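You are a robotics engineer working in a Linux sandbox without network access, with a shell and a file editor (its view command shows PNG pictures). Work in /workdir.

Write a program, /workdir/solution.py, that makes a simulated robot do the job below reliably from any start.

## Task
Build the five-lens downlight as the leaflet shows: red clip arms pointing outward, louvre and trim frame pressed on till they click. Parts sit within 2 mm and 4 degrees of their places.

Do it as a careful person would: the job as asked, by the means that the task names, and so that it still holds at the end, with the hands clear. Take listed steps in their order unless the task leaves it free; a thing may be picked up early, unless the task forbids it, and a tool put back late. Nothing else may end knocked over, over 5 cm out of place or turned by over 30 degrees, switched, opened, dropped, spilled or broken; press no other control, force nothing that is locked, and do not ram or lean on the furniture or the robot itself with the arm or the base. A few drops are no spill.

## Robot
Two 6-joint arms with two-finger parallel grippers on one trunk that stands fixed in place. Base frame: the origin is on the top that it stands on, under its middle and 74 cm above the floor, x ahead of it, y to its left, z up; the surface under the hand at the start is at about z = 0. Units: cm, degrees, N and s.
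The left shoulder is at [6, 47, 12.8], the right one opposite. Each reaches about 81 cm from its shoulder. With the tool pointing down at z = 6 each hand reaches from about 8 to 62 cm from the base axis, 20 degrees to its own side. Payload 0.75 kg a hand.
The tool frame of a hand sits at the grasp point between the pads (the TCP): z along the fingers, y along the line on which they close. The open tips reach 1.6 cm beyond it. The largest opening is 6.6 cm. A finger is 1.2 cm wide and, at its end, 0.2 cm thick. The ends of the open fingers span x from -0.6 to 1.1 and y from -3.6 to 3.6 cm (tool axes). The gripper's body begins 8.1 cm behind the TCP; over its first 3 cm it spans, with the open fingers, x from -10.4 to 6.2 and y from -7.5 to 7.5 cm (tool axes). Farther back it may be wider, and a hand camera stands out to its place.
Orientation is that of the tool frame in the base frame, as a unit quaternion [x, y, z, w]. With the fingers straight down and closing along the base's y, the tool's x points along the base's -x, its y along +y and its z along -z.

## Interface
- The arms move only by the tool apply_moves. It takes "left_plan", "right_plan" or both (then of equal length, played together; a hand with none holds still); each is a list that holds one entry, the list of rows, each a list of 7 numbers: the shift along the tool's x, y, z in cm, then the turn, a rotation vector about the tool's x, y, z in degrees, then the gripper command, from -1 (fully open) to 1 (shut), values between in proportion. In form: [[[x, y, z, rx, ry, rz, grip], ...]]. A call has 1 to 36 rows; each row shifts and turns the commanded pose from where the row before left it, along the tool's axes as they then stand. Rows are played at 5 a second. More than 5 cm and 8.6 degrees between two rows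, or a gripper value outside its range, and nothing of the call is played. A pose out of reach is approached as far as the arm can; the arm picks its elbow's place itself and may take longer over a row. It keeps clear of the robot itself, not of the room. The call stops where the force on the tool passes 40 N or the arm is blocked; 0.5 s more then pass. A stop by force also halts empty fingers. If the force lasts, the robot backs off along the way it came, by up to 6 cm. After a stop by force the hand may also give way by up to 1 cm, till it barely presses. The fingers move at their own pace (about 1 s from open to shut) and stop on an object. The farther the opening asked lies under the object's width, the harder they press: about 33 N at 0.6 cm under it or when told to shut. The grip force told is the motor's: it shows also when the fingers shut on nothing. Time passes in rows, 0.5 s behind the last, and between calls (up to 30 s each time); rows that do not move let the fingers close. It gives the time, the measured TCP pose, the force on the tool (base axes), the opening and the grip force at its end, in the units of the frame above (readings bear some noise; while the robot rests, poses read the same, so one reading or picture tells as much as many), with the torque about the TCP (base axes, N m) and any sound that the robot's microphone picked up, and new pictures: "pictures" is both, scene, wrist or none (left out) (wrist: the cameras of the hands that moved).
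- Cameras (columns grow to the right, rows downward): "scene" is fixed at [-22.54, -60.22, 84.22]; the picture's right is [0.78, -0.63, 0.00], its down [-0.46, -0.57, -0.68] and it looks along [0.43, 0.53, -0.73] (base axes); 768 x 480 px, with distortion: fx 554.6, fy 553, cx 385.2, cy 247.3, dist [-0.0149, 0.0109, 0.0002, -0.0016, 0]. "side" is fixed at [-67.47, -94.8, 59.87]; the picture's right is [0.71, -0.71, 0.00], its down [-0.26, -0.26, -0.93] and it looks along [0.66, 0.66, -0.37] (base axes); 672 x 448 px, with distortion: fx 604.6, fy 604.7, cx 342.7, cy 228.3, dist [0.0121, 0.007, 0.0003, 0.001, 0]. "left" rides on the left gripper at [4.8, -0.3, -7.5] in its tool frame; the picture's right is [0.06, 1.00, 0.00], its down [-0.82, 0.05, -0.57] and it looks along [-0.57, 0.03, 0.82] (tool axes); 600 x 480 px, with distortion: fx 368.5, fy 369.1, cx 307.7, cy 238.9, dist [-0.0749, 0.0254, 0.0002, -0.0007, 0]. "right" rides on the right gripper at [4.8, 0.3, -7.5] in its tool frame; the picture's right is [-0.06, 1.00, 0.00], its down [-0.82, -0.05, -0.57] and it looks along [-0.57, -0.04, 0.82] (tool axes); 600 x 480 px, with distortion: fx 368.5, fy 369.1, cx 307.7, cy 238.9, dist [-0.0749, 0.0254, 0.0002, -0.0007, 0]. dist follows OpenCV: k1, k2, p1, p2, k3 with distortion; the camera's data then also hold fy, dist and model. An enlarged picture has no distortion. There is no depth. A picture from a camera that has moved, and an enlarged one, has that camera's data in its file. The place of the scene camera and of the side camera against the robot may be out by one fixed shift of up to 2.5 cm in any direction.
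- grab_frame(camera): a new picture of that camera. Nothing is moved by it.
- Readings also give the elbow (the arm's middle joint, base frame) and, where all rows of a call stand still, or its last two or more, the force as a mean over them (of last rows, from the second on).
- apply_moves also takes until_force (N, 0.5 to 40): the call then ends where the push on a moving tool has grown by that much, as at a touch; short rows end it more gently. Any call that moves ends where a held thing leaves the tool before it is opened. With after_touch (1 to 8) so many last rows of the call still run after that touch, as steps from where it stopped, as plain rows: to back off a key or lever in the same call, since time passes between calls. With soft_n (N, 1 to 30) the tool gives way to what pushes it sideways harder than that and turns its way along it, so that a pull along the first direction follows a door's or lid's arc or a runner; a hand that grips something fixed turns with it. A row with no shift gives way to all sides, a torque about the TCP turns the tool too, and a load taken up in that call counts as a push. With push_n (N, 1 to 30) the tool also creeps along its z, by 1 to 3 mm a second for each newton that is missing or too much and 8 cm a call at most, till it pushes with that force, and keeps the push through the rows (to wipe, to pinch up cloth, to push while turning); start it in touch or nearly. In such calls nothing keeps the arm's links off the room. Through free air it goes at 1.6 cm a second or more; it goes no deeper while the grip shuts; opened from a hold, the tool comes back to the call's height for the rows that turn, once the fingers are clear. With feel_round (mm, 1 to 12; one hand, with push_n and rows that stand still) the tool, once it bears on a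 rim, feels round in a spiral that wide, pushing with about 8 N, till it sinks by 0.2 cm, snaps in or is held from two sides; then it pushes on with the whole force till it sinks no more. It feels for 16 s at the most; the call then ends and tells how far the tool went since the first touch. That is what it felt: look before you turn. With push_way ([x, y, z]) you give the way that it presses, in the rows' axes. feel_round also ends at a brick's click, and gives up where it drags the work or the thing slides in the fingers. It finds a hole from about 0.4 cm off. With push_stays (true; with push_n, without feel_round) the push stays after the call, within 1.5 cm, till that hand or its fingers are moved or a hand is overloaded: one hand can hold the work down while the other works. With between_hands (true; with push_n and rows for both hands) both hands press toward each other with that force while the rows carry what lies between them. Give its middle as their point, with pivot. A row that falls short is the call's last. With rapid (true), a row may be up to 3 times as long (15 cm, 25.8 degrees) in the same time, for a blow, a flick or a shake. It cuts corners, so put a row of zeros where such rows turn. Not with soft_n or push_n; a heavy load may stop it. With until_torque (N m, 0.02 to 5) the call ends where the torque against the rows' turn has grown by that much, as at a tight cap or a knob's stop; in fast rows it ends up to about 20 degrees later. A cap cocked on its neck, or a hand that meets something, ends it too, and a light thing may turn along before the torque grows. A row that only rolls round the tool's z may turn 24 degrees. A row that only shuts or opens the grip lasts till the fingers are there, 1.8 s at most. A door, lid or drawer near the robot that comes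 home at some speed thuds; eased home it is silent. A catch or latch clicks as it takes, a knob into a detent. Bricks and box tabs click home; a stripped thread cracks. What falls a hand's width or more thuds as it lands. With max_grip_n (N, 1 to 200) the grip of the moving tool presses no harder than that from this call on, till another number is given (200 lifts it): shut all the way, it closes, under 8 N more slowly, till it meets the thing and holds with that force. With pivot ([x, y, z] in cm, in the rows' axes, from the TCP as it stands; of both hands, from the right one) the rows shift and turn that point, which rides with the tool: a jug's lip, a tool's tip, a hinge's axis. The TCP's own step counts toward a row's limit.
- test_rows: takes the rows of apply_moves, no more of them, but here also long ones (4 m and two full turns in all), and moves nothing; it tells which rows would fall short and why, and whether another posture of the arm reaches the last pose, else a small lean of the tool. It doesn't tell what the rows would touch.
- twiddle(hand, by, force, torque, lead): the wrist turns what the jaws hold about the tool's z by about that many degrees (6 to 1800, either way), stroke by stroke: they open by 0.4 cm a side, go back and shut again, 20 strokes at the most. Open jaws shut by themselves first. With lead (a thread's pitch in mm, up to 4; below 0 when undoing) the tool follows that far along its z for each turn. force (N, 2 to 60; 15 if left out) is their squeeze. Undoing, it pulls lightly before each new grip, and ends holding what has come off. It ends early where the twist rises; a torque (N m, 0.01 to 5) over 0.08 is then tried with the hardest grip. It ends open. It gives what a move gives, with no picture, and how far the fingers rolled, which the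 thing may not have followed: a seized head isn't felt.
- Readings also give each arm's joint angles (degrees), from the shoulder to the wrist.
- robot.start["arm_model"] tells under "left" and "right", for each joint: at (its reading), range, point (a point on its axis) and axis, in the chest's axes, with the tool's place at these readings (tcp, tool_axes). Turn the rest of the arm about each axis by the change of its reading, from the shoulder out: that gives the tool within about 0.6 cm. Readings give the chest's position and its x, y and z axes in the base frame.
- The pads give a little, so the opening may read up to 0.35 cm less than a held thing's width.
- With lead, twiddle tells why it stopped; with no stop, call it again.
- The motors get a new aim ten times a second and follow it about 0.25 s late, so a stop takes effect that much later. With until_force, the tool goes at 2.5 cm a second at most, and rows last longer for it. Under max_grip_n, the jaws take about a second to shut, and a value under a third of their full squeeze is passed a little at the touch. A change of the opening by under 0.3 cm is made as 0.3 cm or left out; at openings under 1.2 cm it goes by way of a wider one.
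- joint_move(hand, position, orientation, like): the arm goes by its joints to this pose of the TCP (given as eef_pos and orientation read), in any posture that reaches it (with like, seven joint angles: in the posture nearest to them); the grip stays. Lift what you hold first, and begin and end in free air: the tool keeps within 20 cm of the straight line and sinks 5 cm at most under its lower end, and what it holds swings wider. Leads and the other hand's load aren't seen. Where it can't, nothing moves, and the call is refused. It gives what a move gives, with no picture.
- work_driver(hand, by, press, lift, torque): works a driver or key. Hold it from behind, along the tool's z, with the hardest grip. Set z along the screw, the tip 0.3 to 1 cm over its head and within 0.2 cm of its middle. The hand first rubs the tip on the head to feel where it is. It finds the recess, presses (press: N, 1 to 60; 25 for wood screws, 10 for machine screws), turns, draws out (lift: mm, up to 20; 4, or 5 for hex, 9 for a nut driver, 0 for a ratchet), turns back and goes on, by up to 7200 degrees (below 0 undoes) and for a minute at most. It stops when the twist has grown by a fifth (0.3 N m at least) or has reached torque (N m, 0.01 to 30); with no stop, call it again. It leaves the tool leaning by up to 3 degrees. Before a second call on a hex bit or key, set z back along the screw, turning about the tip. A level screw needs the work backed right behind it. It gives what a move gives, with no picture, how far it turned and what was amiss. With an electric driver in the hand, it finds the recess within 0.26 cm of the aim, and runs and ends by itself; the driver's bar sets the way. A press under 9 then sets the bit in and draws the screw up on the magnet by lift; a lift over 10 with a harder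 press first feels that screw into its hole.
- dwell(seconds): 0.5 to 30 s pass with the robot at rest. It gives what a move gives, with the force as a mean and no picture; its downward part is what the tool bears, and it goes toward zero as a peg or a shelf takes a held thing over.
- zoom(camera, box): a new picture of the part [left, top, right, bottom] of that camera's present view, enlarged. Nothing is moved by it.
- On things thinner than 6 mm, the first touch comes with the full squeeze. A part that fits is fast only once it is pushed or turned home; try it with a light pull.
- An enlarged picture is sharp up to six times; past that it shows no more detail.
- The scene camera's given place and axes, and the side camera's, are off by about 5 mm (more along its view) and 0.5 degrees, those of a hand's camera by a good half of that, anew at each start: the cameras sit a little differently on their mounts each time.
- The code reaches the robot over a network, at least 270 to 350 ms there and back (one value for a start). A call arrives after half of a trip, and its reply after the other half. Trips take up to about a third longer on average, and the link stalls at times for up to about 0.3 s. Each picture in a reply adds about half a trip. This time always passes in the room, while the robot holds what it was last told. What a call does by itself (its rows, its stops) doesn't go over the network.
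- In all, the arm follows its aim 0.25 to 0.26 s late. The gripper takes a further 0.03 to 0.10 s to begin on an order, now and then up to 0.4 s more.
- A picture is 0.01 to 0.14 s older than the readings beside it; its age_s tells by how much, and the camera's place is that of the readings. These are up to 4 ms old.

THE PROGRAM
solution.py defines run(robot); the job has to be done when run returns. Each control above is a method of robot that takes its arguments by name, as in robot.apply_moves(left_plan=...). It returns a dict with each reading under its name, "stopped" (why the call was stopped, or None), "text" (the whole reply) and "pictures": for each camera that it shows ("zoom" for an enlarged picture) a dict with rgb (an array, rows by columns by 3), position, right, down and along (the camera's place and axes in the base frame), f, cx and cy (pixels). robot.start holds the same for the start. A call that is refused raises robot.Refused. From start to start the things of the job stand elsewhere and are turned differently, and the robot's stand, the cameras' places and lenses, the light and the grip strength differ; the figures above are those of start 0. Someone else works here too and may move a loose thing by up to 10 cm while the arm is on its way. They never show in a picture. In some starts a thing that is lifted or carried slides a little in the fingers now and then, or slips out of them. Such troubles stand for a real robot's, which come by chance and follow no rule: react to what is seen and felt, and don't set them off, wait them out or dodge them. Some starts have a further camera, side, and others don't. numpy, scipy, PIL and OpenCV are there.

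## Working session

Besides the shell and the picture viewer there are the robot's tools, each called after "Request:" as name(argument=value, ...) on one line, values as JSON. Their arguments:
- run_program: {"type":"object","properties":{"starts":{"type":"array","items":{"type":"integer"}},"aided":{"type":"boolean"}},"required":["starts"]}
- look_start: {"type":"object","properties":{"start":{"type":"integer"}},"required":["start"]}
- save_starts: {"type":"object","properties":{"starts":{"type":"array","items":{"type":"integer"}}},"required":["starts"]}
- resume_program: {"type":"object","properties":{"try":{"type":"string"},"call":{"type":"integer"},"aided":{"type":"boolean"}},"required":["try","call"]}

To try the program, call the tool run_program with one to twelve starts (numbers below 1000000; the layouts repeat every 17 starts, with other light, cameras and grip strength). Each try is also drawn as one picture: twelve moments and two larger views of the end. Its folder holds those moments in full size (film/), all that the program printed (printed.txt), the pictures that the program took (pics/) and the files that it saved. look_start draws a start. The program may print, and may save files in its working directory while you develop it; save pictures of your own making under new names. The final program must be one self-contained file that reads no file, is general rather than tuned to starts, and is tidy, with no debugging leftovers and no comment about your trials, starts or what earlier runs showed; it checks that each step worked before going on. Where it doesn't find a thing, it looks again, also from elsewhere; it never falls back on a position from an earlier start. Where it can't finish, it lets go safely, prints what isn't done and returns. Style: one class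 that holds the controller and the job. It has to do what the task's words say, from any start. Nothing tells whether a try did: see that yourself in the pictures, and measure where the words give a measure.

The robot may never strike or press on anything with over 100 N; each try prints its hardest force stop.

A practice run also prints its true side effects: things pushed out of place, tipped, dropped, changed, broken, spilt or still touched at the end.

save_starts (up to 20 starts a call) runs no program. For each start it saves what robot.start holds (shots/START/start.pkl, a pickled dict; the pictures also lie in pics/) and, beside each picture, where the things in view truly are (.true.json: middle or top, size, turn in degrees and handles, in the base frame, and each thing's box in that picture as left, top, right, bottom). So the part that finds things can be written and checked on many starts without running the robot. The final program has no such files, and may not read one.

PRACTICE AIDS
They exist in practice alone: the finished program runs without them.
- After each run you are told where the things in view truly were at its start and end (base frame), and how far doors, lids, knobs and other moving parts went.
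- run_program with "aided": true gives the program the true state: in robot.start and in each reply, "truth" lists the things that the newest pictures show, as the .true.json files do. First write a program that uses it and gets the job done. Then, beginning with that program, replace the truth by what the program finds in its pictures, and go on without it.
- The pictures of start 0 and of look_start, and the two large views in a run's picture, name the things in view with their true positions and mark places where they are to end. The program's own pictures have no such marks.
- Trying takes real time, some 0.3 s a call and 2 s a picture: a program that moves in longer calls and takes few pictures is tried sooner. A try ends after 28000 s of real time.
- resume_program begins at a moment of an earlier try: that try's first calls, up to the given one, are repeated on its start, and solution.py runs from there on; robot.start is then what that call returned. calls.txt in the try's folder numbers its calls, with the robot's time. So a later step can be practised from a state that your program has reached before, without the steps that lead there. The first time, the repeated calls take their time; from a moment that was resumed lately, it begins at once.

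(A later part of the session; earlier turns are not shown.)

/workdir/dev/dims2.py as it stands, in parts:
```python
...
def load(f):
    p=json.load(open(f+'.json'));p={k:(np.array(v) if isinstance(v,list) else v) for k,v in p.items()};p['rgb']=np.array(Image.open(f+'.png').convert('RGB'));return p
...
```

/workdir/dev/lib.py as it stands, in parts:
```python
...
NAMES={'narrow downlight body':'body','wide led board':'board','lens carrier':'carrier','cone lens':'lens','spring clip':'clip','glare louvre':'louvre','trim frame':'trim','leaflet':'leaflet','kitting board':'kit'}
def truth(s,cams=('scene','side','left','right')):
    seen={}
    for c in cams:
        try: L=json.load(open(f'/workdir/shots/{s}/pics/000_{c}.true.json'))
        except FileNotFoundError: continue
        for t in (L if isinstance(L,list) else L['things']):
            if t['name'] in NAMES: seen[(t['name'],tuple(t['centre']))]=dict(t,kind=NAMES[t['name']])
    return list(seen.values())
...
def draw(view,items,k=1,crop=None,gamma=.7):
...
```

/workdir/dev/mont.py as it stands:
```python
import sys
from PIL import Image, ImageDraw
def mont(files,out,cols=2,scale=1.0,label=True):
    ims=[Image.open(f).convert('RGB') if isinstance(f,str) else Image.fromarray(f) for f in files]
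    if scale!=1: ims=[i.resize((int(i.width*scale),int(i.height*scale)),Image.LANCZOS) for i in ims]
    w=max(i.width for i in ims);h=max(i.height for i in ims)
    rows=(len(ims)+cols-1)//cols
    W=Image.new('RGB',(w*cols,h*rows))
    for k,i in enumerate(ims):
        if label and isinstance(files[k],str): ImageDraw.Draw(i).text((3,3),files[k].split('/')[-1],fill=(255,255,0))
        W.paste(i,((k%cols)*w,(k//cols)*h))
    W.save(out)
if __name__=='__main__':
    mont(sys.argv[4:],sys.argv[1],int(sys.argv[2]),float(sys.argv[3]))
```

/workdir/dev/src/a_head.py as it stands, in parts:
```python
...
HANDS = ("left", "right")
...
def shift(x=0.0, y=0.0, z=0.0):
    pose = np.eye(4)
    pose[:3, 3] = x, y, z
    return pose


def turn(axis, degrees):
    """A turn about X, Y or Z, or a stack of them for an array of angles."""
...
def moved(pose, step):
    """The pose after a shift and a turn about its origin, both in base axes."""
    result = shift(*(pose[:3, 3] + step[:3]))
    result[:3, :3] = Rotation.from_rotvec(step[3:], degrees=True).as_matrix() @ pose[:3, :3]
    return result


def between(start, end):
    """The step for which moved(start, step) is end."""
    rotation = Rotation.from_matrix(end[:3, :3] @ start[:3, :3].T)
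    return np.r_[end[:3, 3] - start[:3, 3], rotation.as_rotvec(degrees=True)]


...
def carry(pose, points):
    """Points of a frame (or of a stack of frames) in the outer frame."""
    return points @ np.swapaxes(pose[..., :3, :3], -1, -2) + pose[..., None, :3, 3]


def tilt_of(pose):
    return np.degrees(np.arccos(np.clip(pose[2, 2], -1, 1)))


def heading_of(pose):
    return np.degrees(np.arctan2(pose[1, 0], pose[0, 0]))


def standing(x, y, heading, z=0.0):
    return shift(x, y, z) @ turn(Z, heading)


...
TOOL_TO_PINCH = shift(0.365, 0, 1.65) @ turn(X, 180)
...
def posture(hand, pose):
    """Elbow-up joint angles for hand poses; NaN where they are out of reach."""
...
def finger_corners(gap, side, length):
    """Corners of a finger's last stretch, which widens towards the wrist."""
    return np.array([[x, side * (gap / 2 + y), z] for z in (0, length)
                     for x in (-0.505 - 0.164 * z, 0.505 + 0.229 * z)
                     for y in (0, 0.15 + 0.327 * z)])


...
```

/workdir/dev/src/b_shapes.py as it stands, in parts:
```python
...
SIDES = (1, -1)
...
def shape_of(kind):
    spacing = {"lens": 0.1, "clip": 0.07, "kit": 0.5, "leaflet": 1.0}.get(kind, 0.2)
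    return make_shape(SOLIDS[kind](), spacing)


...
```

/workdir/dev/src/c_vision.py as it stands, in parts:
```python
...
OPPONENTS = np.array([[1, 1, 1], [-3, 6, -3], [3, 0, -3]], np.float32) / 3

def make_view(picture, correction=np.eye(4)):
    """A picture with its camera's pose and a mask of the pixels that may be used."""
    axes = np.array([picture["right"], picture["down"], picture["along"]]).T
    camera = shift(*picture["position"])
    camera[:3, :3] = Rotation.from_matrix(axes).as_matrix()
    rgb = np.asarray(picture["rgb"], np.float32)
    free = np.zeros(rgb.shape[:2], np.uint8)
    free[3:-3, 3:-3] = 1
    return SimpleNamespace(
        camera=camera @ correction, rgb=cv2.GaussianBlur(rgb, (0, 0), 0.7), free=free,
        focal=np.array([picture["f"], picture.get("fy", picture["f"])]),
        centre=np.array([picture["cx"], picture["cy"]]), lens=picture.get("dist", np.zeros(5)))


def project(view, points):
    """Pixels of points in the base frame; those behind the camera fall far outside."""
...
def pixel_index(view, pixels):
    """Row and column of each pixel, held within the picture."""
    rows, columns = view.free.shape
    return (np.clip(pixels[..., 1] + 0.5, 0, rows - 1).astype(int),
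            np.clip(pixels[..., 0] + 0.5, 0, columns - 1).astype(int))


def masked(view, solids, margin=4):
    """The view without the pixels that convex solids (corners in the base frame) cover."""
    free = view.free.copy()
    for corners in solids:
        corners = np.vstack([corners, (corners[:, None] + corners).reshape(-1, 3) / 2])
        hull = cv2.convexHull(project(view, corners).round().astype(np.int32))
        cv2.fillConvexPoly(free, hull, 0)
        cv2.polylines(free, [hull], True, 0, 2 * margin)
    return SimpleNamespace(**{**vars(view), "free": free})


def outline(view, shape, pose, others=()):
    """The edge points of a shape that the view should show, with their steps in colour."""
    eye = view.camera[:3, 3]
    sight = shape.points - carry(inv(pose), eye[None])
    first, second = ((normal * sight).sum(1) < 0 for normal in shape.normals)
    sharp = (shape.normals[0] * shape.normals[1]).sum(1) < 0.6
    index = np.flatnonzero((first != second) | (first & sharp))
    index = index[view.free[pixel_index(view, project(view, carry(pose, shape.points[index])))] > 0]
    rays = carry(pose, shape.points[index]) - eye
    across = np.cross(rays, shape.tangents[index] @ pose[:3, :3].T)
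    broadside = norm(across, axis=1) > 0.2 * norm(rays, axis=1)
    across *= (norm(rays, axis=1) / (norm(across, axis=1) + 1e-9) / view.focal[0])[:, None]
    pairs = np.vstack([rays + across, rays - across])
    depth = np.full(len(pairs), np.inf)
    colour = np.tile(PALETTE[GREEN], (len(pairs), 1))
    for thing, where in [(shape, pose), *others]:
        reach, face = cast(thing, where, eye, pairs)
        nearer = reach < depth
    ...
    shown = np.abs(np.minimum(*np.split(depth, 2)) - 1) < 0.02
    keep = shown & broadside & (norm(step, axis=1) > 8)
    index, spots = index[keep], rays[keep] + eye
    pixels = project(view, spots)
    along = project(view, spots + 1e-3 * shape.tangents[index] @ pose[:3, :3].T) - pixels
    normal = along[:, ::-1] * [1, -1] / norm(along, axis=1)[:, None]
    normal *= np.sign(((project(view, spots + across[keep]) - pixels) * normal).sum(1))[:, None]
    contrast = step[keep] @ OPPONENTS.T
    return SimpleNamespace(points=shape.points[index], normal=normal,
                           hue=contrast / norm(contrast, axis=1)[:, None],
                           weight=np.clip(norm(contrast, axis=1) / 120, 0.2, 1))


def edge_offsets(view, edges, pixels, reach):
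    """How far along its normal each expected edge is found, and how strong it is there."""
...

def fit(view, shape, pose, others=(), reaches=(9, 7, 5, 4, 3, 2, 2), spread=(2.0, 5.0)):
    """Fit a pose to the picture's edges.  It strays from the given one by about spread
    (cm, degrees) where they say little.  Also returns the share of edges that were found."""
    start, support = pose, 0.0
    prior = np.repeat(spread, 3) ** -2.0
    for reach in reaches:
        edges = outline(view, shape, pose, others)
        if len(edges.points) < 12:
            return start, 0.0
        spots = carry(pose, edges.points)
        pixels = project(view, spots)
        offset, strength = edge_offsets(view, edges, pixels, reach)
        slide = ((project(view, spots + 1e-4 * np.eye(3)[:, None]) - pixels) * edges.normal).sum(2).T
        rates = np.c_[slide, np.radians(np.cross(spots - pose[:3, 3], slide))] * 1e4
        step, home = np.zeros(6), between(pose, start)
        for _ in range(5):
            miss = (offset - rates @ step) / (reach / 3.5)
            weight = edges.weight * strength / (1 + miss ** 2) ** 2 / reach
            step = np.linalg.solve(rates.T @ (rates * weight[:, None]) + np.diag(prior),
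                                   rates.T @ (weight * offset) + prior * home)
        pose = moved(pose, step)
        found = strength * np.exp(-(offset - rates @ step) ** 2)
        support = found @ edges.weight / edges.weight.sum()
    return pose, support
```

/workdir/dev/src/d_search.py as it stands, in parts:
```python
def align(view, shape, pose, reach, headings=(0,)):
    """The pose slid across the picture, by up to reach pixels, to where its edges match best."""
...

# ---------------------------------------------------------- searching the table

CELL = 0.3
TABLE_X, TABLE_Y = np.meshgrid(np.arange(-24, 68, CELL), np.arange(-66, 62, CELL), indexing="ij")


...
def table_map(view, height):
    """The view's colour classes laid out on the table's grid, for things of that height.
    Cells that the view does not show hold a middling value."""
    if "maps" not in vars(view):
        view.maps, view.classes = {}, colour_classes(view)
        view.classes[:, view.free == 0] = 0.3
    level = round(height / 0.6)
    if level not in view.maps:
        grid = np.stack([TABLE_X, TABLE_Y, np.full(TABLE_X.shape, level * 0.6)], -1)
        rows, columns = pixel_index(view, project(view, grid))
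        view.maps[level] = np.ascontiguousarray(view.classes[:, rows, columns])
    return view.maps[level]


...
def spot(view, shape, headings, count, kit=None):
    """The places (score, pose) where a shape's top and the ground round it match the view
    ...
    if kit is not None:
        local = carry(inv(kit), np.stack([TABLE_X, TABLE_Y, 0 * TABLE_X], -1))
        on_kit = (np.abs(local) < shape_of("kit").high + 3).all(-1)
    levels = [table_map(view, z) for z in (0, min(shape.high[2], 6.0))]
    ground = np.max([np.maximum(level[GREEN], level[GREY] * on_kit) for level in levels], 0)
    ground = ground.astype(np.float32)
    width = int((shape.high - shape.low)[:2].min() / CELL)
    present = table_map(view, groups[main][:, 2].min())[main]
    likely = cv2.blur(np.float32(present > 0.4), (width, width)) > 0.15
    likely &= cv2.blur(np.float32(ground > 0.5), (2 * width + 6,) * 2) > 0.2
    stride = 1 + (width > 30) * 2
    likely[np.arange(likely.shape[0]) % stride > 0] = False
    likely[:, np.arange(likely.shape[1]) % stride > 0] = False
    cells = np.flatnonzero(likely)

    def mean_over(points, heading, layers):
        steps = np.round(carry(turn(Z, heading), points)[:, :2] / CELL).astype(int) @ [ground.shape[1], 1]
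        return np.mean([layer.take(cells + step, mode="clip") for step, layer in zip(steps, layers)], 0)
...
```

```bash
cd /workdir; cat > dev/t_cal.py <<'E'
exec(open('/workdir/dev/lib.py').read())
from scipy.optimize import least_squares
def pinch(D,c):
    P=shift(*D[c+'_eef_pos']);P[:3,:3]=Rotation.from_quat(D[c+'_orientation']).as_matrix();return P@TOOL_TO_PINCH
out={}
for s in eval(sys.argv[1]):
    D,L=pickle.load(open(f'runs/015_start{s}/survey.pkl','rb'));T=[dict(t,kind=NAMES[t['name']]) for t in D['truth'] if t['name'] in NAMES]
    for n,(tag,c,p,st) in enumerate(L):
        if c not in HANDS: continue
        v=make_view(p);v=masked(v,[carry(pinch(st,c),finger_corners(6.6,g,7.2)) for g in SIDES],20)
        kt=[t for t in T if t['kind']=='kit'][0];kit=standing(*kt['centre'][:2],kt['yaw'])
        P3=[];P2=[];info=[]
        for k in('body','carrier','louvre','trim','kit'):
            t=[t for t in T if t['kind']==k]
            if not t: continue
            t=t[0];sh=shape_of(k)
            for sc,q in spot(v,sh,np.arange(0,360 if k=='kit' else 180,6),2):
                if norm(q[:2,3]-t['centre'][:2])>9 or sc<.35: continue
                t0=time.time()
                best=None
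                for fl in ((0,180) if k=='kit' else (0,)):
                    q2=align(v,sh,q@turn(Z,fl),9,(-3,0,3));q2,sup=fit(v,sh,q2)
                    if best is None or sup>best[1]: best=q2,sup
                q2,sup=best
                e=outline(v,sh,q2)
                info.append('%s %.2f/%.2f t%.0f z%.1f (%.2fs)'%(k,sc,sup,tilt_of(q2),q2[2,3],time.time()-t0))
                if sup>.6:
                    tp=standing(*t['centre'][:2],t['yaw'])
                    if (tp[:3,0]@q2[:3,0])<0: tp=tp@turn(Z,180)
                    pts=e.points[::max(1,len(e.points)//20)]
                    P3.append(carry(tp,pts));P2.append(project(v,carry(q2,pts)))
                break
        r=''
        if len(P3)>=2:
            P3=np.vstack(P3);P2=np.vstack(P2);C=v.camera.copy()
            def f(x):
                v.camera=moved(C,x);return np.r_[(project(v,P3)-P2).ravel(),x[:3]*2]
            x=least_squares(f,np.zeros(6),loss='soft_l1').x;R=pinch(st,c)[:3,:3]
            q=posture(c,pinch(st,c));out.setdefault((s,c),[]).append((q,C,moved(C,x)))
            r='d%s hand-rot%s'%(x,R.T@x[3:])+' q'+str(q.round(0))
        print(s,n,c[0],r,'\n        ',*info)
pickle.dump(out,open('/tmp/cal.pkl','wb'))
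E
time timeout 550 python3 dev/t_cal.py "[24,25,30,31]" > /tmp/o.txt; head -30 /tmp/o.txt; grep hand-rot /tmp/o.txt | tail -n +8
```

```text
24 0 l  
        
24 1 r  
         louvre 0.51/0.36 t3 z-1.8 (0.08s)
24 3 l d[-0.14 -0.07 -0.01 -0.46  0.74 -1.11] hand-rot[-0.07 -0.83 -1.14] q[-27.   4. -23. -13. 121. -47.] 
         body 0.61/0.83 t1 z-0.0 (0.07s) kit 0.69/0.84 t1 z-0.0 (0.08s)
24 4 l d[-0.41 -0.19 -0.43  0.81  0.53 -0.76] hand-rot[-0.23 -0.93 -0.77] q[-65.   2. -16.  -0. 107. -20.] 
         body 0.83/0.90 t2 z0.8 (0.09s) louvre 0.47/0.57 t7 z0.4 (0.04s) trim 0.87/0.73 t3 z1.2 (0.05s) kit 0.68/0.76 t1 z0.6 (0.08s)
24 5 l d[-0.   -0.05 -0.35  0.22  0.96 -1.22] hand-rot[-0.83 -0.95 -0.94] q[-67.  16. -35. -33. 118. -81.] 
         body 0.84/0.86 t2 z0.7 (0.11s) kit 0.58/0.75 t1 z0.6 (0.08s)
24 6 l  
         kit 0.62/0.40 t1 z0.3 (0.10s)
24 7 l  
         kit 0.56/0.30 t0 z-0.2 (0.09s)
24 8 l  
         kit 0.57/0.32 t1 z-0.3 (0.09s)
24 9 l  
         body 0.38/0.46 t2 z0.8 (0.06s) kit 0.39/0.12 t2 z-0.0 (0.08s)
24 10 l  
        
24 11 r  
         body 0.61/0.63 t2 z-2.6 (0.08s) louvre 0.66/0.39 t1 z-3.5 (0.04s)
24 12 r  
         body 0.79/0.68 t5 z0.0 (0.09s) carrier 0.54/0.57 t1 z-2.2 (0.03s) louvre 0.72/0.52 t6 z1.3 (0.04s) kit 0.47/0.16 t3 z-0.2 (0.07s)
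24 13 r d[-0.14 -0.09  1.13  3.94  3.55 -2.34] hand-rot[-4.58 -3.56  0.04] q[ 67.  15. -34.  33. 118.  81.] 
         body 0.83/0.70 t6 z-0.6 (0.10s) carrier 0.95/0.80 t2 z-0.9 (0.04s) louvre 0.35/0.21 t2 z-1.3 (0.04s)
24 14 r  
         body 0.76/0.47 t4 z0.4 (0.09s) louvre 0.51/0.56 t4 z0.4 (0.03s) trim 0.82/0.80 t6 z0.3 (0.05s)
25 0 l  
        
30 1 r d[-11.37  -3.85 -10.66  20.15 -18.2   -8.81] hand-rot[-20.11  18.47  -8.32] q[ -1. -18.  18.   1.  91.  -1.] 
30 4 l d[-0.16 -0.07  0.34 -0.51  0.04 -2.44] hand-rot[ 0.29  0.35 -2.45] q[-65.   2. -16.  -0. 107. -20.] 
30 11 r d[-0.3  -0.54  1.13  4.28  0.84  3.28] hand-rot[-2.79 -1.96  4.26] q[ 26.   4. -23.  14. 121.  47.] 
30 12 r d[-0.42 -0.57  0.54  1.9   2.68  3.35] hand-rot[-3.12 -0.6   3.45] q[ 65.   1. -16.   1. 106.  21.] 
30 14 r d[-0.45 -0.09  0.76  2.05  3.31  3.2 ] hand-rot[-2.38 -1.89  4.01] q[ 68. -22.   5.  12. 120.  43.] 
31 10 r d[-0.74 -0.26  0.03 -0.73  0.06  1.08] hand-rot[1.   0.12 0.82] q[ 26.   4. -23.  14. 121.  47.] 
real	0m17.965s
user	0m20.440s
sys	0m0.318s
```

```bash
cd /workdir; cat >> dev/lib.py <<'E'
def pinch(D,c):
    P=shift(*D[c+'_eef_pos']);P[:3,:3]=Rotation.from_quat(D[c+'_orientation']).as_matrix();return P@TOOL_TO_PINCH
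def survey(s):
    D,L=pickle.load(open(f'/workdir/runs/015_start{s}/survey.pkl','rb'));T=[dict(t,kind=NAMES[t['name']]) for t in D['truth'] if t['name'] in NAMES]
    V=[]
    for tag,c,p,st in L:
        v=make_view(p)
        if c in HANDS: v=masked(v,[carry(pinch(st,c),finger_corners(6.6,g,7.2)) for g in SIDES],20)
        v.cam=c;v.tag=tag;v.state=st;V.append(v)
    return T,V
E
cat > /tmp/m.py <<'E'
exec(open('/workdir/dev/lib.py').read())
T,V=survey(24);ims=[]
for n,k in((11,'louvre'),(11,'body'),(12,'carrier'),(12,'louvre'),(6,'kit'),(7,'kit'),(4,'kit'),(14,'body'),(13,'body')):
    v=V[n];sh=shape_of(k);sc,q=spot(v,sh,np.arange(0,360 if k=='kit' else 180,6),2)[0]
    best=None
    for fl in ((0,180) if k=='kit' else (0,)):
        q1=align(v,sh,q@turn(Z,fl),9,(-3,0,3));q2,sup=fit(v,sh,q1)
        if best is None or sup>best[1]: best=q2,sup,q1
    im=draw(v,[(sh,best[0])],2 if k=='kit' else 3,12);im=cv2.resize(im,None,fx=min(1,520/max(im.shape)),fy=min(1,520/max(im.shape)),interpolation=cv2.INTER_AREA);ims.append(im);print(n,k,best[1])
mont(ims,'v/a.png',3)
E
python3 /tmp/m.py
```

```text
11 louvre 0.38745343088164286
11 body 0.6324519036329257
12 carrier 0.5748876447438622
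12 louvre 0.5215770745321424
6 kit 0.40324967685883834
7 kit 0.3018655278504392
4 kit 0.7598707795229269
14 body 0.47333916327594955
13 body 0.698502529366438
```

View /workdir/v/a.png

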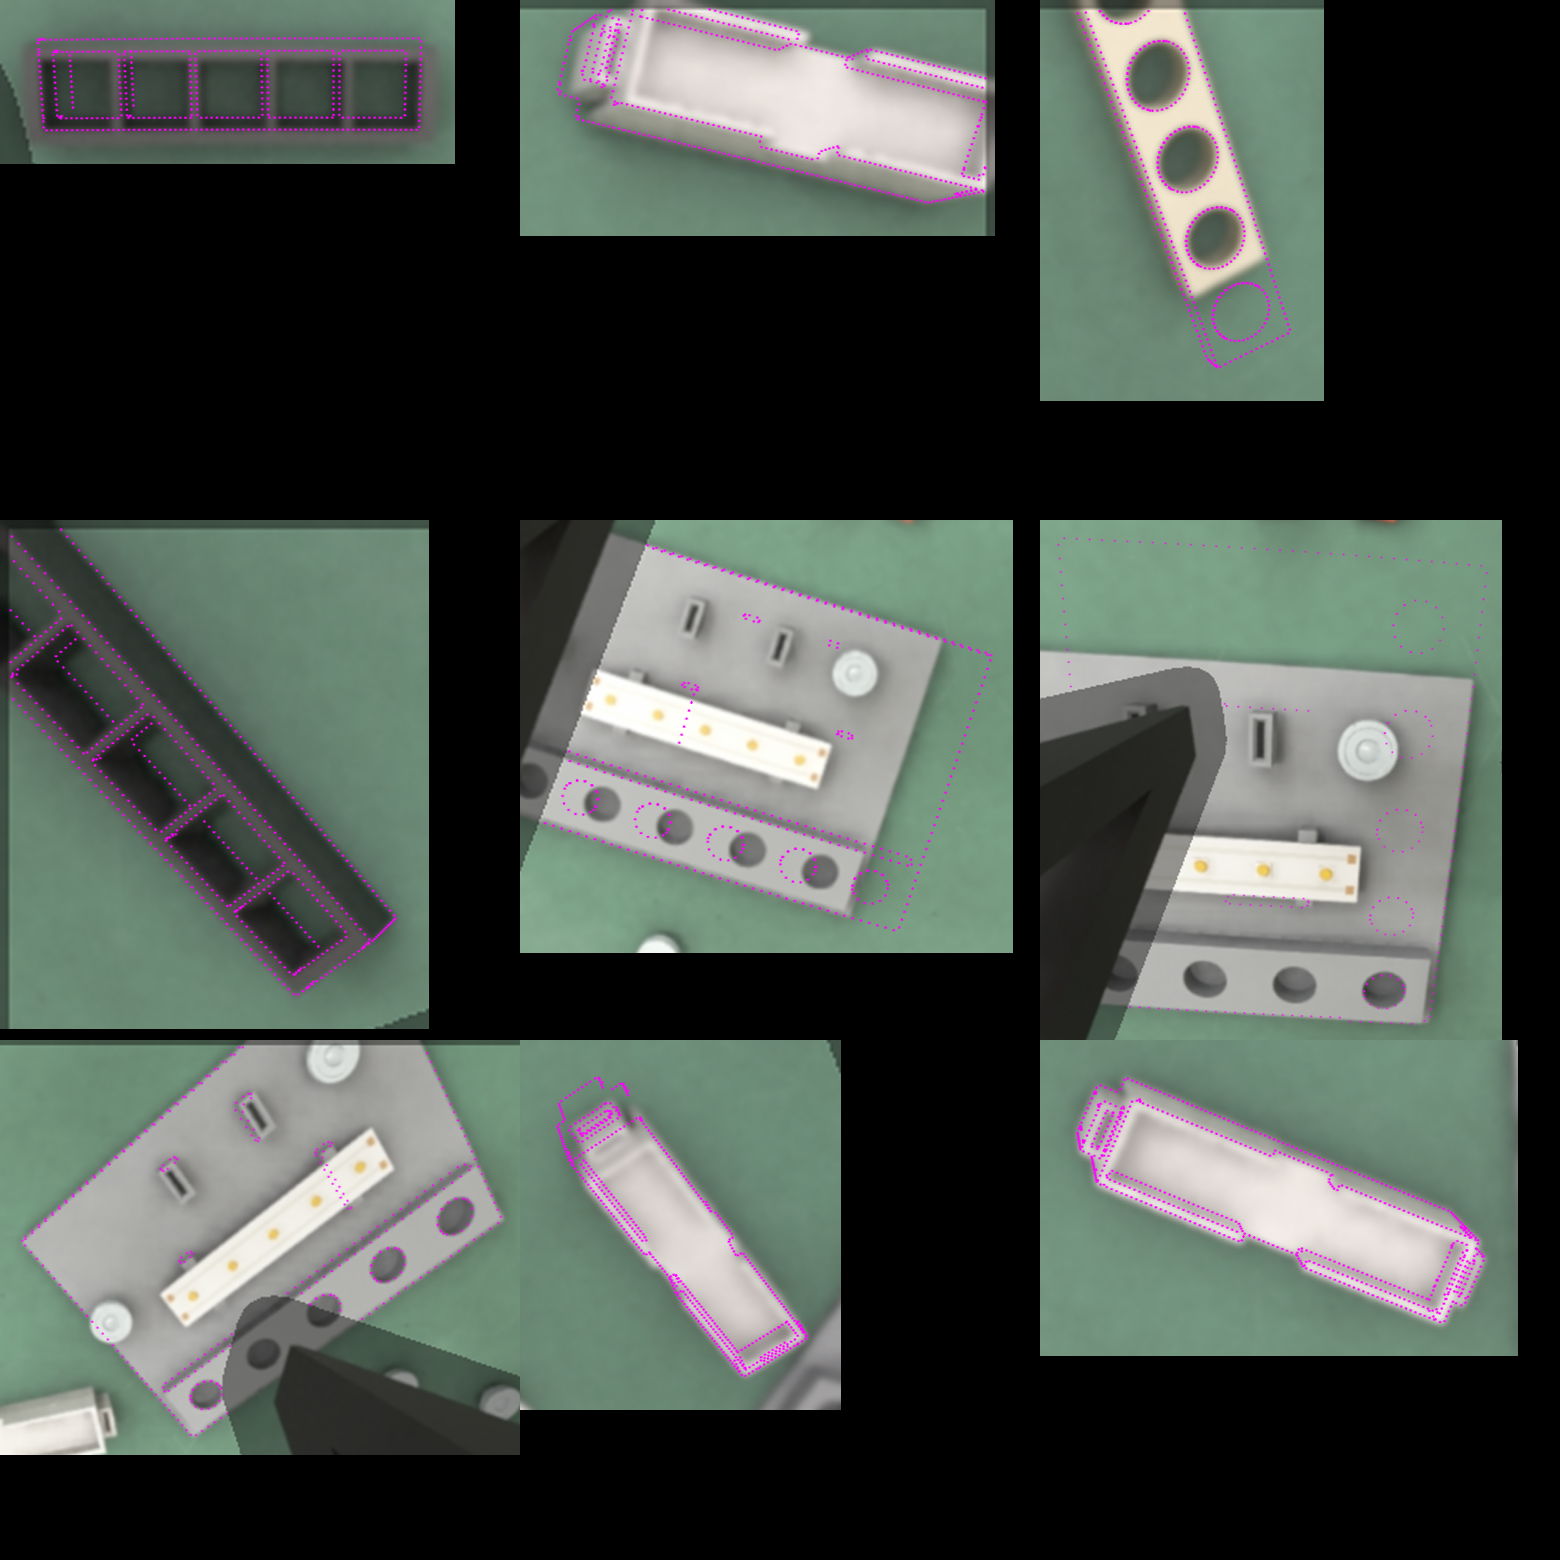

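```bash
cd /workdir; python3 - <<'E'
import re
p='dev/src/c_vision.py';s=open(p).read()
s=s.replace('''def make_view(picture, correction=np.eye(4)):
    """A picture with its camera's pose and a mask of the pixels that may be used."""
    axes = np.array([picture["right"], picture["down"], picture["along"]]).T
    camera = shift(*picture["position"])
    camera[:3, :3] = Rotation.from_matrix(axes).as_matrix()
    rgb''','''def camera_pose(picture):
    axes = np.array([picture["right"], picture["down"], picture["along"]]).T
    camera = shift(*picture["position"])
    camera[:3, :3] = Rotation.from_matrix(axes).as_matrix()
    return camera


def make_view(picture, camera):
    """A picture with its camera's pose and a mask of the pixels that may be used."""
    rgb''')
s=s.replace('''    return SimpleNamespace(
        camera=camera @ correction, rgb=cv2.GaussianBlur(rgb, (0, 0), 0.7), free=free,
''','''    soft = cv2.GaussianBlur(rgb, (0, 0), 2.2) @ OPPONENTS.T
    slopes = np.stack([cv2.Sobel(soft, -1, 1, 0), cv2.Sobel(soft, -1, 0, 1)], 2) / 8
    return SimpleNamespace(
        camera=camera, rgb=cv2.GaussianBlur(rgb, (0, 0), 0.7), free=free,
        slopes=slopes / (norm(slopes, axis=(2, 3), keepdims=True) + 4),
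''')
s=s.replace('''def masked(view''','''def shows(view, points):
    return view.free[pixel_index(view, project(view, points))] > 0


def masked(view''')
s=s.replace('''    index = np.flatnonzero((first != second) | (first & sharp))
    index = index[view.free[pixel_index(view, project(view, carry(pose, shape.points[index])))] > 0]
''','''    index = np.flatnonzero((first != second) | (first & sharp))
    in_picture = shows(view, carry(pose, shape.points[index]))
    index = index[in_picture]
''')
s=s.replace("return SimpleNamespace(points=shape.points[index], normal=normal,","return SimpleNamespace(points=shape.points[index], normal=normal, share=in_picture.mean(),")
i=s.index('def fit(')
s=s[:i]+'''def fit(view, shape, pose, others=(), reaches=(7, 5, 4, 3, 2, 2), spread=(2.0, 4.0)):
    """Fit a pose to the picture's edges.  It strays from the given one by about spread
    (cm, degrees) where they say little.  Support is the share of edges that were found."""
    start, prior = pose, np.repeat(spread, 3) ** -2.0
    for reach in reaches:
        edges = outline(view, shape, pose, others)
        if len(edges.points) < 12:
            return SimpleNamespace(pose=start, support=0.0, share=0.0)
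        spots = carry(pose, edges.points)
        pixels = project(view, spots)
        offset, strength = edge_offsets(view, edges, pixels, reach)
        slide = ((project(view, spots + 1e-4 * np.eye(3)[:, None]) - pixels) * edges.normal).sum(2).T
        rates = np.c_[slide, np.radians(np.cross(spots - pose[:3, 3], slide))] * 1e4
        step, home = np.zeros(6), between(pose, start)
        for _ in range(5):
            miss = (offset - rates @ step) / (reach / 3.5)
            weight = edges.weight * strength / (1 + miss ** 2) ** 2 / reach
            information = rates.T @ (rates * weight[:, None])
            step = np.linalg.solve(information + np.diag(prior), rates.T @ (weight * offset) + prior * home)
        pose = moved(pose, step)
    found = strength * np.exp(-(offset - rates @ step) ** 2)
    return SimpleNamespace(pose=pose, support=found @ edges.weight / edges.weight.sum(),
                           share=edges.share, covariance=inv(information + np.diag(prior) / 100))


def align(view, shape, pose, reach, others=()):
    """Slide a pose across the picture, by up to reach pixels, to where its edges match best.
    Returns the score and the pose."""
    edges = outline(view, shape, pose, others)
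    if len(edges.points) < 12:
        return -1.0, pose
    steps = np.array(list(product(range(-(reach // 3) * 3, reach + 1, 3), repeat=2)))
    some = np.linspace(0, len(edges.points) - 1, 120).astype(int)
    spots, weight = carry(pose, edges.points[some]), edges.weight[some]
    index = pixel_index(view, project(view, spots) + steps[:, None])
    wanted = edges.normal[some, :, None] * edges.hue[some, None]
    match = np.where(view.free[index] > 0, np.einsum("snij,nij->sn", view.slopes[index], wanted), 0.1)
    score = match @ weight / weight.sum() - 0.03 * (steps ** 2).sum(1) / reach ** 2
    middle = spots.mean(0)
    rates = project(view, middle + 1e-3 * view.camera[:3, :2].T) - project(view, middle)
    slide = view.camera[:3, :2] @ np.linalg.solve(rates.T * 1e3, steps[score.argmax()])
    return score.max(), shift(*slide) @ pose


def variants(view, pose, headings=(0,), depths=(0,), slides=(0,)):
    """The pose turned, moved by shares of its distance from the camera, and slid lengthwise."""
    sight = pose[:3, 3] - view.camera[:3, 3]
    return [shift(*sight * depth) @ pose @ shift(slide) @ turn(Z, heading)
            for heading, depth, slide in product(headings, depths, slides)]


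def locate(view, shape, guesses, reach, others=(), keep=3, **options):
    """The best fit that the most promising guesses lead to."""
    ranked = sorted((align(view, shape, guess, reach, others) for guess in guesses), key=lambda a: -a[0])
    fits = [fit(view, shape, pose, others, **options) for _, pose in ranked[:keep]]
    return max(fits, key=lambda found: found.support + 0.1 * found.share)
'''
open(p,'w').write(s)
p='dev/src/d_search.py';s=open(p).read()
s=s.replace("view.classes[:, view.free == 0] = 0.3","view.classes[:, view.free == 0] = UNSEEN").replace("CELL = 0.3\n","CELL = 0.3\nUNSEEN = 0.55\n")
s=s.replace("np.float32(present > 0.4)","np.float32((present > 0.4) & (present != np.float32(UNSEEN)))").replace("np.float32(ground > 0.5)","np.float32(ground > UNSEEN + 0.1)")
open(p,'w').write(s)
p='dev/lib.py';s=open(p).read()
s=s.replace("v=make_view(p)","v=make_view(p,camera_pose(p));v.picture=p")
open(p,'w').write(s)
E
grep -n "def align" -n dev/src/*.py
cat > dev/t_leaf.py <<'E'
exec(open('/workdir/dev/lib.py').read())
ims=[]
for s in range(17):
    D=start(s);p=D['pictures']['scene'];v=make_view(p,camera_pose(p));t=[t for t in truth(s) if t['kind']=='leaflet'][0]
    t0=time.time();sh=shape_of('leaflet')
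    f=locate(v,sh,[standing(x,y,h) for x in(35,45,55,65) for y in(-20,-10,0,10,20) for h in(-14,-7,0,7,14)],27,keep=5,spread=(3,3))
    print(s,'%.2f %.2f'%(f.support,f.share),f.pose[:3,3]-[*t['centre'][:2],0],'%.1f tilt %.1f'%(heading_of(f.pose)-t['yaw']-90,tilt_of(f.pose)),t['centre'],t['yaw'],t['size'],'%.1fs'%(time.time()-t0))
    if s<6: ims.append(draw(v,[(sh,f.pose)],2,20))
mont(ims,'v/a.png',3,.6)
E
python3 dev/t_leaf.py
```

```text
dev/src/c_vision.py:143:def align(view, shape, pose, reach, others=()):
dev/src/d_search.py:3:def align(view, shape, pose, reach, headings=(0,)):Traceback (most recent call last):
  File "/workdir/dev/t_leaf.py", line 6, in <module>
    f=locate(v,sh,[standing(x,y,h) for x in(35,45,55,65) for y in(-20,-10,0,10,20) for h in(-14,-7,0,7,14)],27,keep=5,spread=(3,3))
  File "/workdir/dev/src/c_vision.py", line 171, in locate
    ranked = sorted((align(view, shape, guess, reach, others) for guess in guesses), key=lambda a: -a[0])
ValueError: The truth value of an array with more than one element is ambiguous. Use a.any() or a.all()
```

View /workdir/v/a.png

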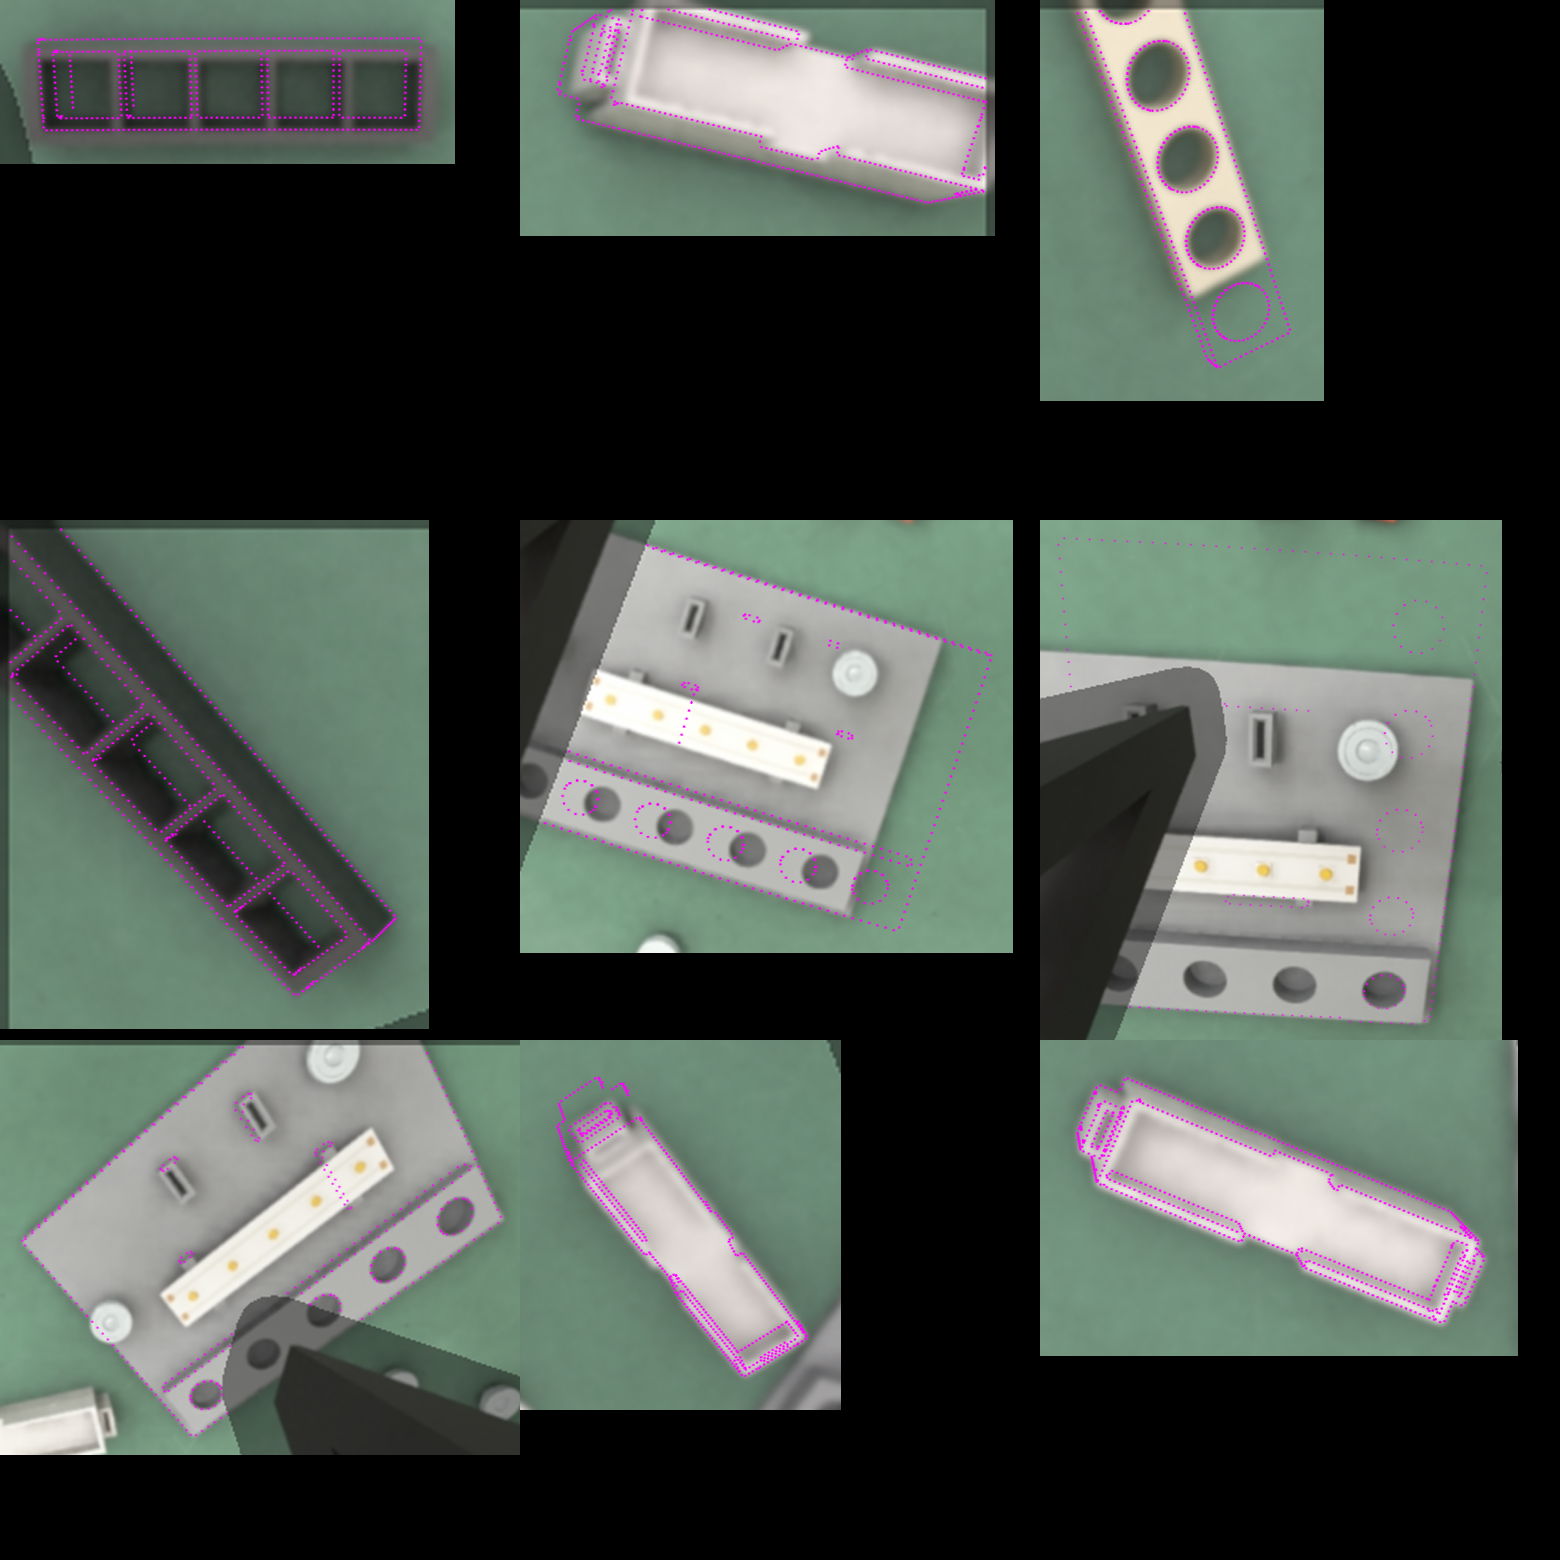

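```bash
cd /workdir; python3 - <<'E'
p='dev/src/d_search.py';s=open(p).read()
s="\n\n"+s[s.index('# ---------------------------------------------------------- searching'):]
open(p,'w').write(s)
E
python3 dev/t_leaf.py
```

```text
0 0.63 1.00 [ 4.18  5.86 -4.54] 0.5 tilt 2.4 [51.2, -1.3, 13.3] -92.0 [42.0, 19.3, 26.5] 0.7s
1 0.57 1.00 [ 2.44  2.33 -4.57] 0.3 tilt 0.6 [60.5, -5.2, 13.3] -90.0 [42.0, 19.3, 26.5] 0.4sTraceback (most recent call last):
  File "/workdir/dev/t_leaf.py", line 4, in <module>
    D=start(s);p=D['pictures']['scene'];v=make_view(p,camera_pose(p));t=[t for t in truth(s) if t['kind']=='leaflet'][0]
                                                                        ~~~~~~~~~~~~~~~~~~~~~~~~~~~~~~~~~~~~~~~~~~~~~^^^
IndexError: list index out of range
```

```bash
cd /workdir; sed -i "s/t=\[t for t in truth(s) if t\['kind'\]=='leaflet'\]\[0\]/t=([t for t in truth(s) if t['kind']=='leaflet']+[dict(centre=[0,0,0],yaw=-90,size=0)])[0]/" dev/t_leaf.py; python3 dev/t_leaf.py
```

```text
0 0.63 1.00 [ 4.18  5.86 -4.54] 0.5 tilt 2.4 [51.2, -1.3, 13.3] -92.0 [42.0, 19.3, 26.5] 1.0s
1 0.57 1.00 [ 2.44  2.33 -4.57] 0.3 tilt 0.6 [60.5, -5.2, 13.3] -90.0 [42.0, 19.3, 26.5] 0.8s
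2 0.73 1.00 [43.42 -1.28  2.72] -2.7 tilt 3.0 [0, 0, 0] -90 0 0.7s
3 0.64 1.00 [64.07  6.34 -4.68] 1.2 tilt 3.4 [0, 0, 0] -90 0 0.6s
4 0.64 1.00 [59.58  5.6  -4.46] -1.6 tilt 2.7 [0, 0, 0] -90 0 0.4s
5 0.83 1.00 [53.8  -5.09  2.9 ] -1.9 tilt 2.9 [0, 0, 0] -90 0 0.4s
6 0.54 1.00 [-1.54  0.1   2.43] -0.1 tilt 0.2 [61.3, -0.9, 13.3] -91.0 [42.0, 19.3, 26.5] 0.4s
7 0.56 0.99 [ 4.47 -0.15 -3.8 ] -0.6 tilt 1.7 [59.9, 0.5, 13.3] -91.0 [42.0, 19.3, 26.5] 0.9s
8 0.81 1.00 [58.96 -0.26  2.14] 0.7 tilt 3.3 [0, 0, 0] -90 0 0.4s
9 0.63 0.86 [ 0.75 -0.7   1.74] -0.4 tilt 1.3 [56.4, 1.6, 13.3] -88.0 [42.0, 19.3, 26.5] 0.4s
10 0.57 0.97 [ 3.17 -0.71  3.5 ] -0.7 tilt 0.8 [62.0, -6.0, 13.3] -89.0 [42.0, 19.3, 26.5] 0.4s
11 0.58 1.00 [60.93  2.01 -2.27] 9.2 tilt 3.0 [0, 0, 0] -90 0 0.4s
12 0.69 1.00 [-0.42 -2.14  1.11] -0.3 tilt 2.8 [60.1, -3.2, 13.3] -92.0 [42.0, 19.3, 26.5] 0.4s
13 0.51 1.00 [ 1.45 -0.13 -1.2 ] -0.3 tilt 3.6 [60.5, -1.5, 13.3] -87.0 [42.0, 19.3, 26.5] 0.4s
14 0.62 1.00 [ 0.42 -1.35  2.13] 0.0 tilt 2.6 [55.3, 0.9, 13.3] -88.0 [42.0, 19.3, 26.5] 0.4s
15 0.74 1.00 [-0.86 -0.2   2.28] -0.2 tilt 3.1 [54.5, -5.1, 13.3] -85.0 [42.0, 19.3, 26.5] 0.4s
16 0.62 1.00 [ 1.76  2.63 -0.78] 0.0 tilt 3.8 [55.6, -2.1, 13.3] -89.0 [42.0, 19.3, 26.5] 0.4s
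```

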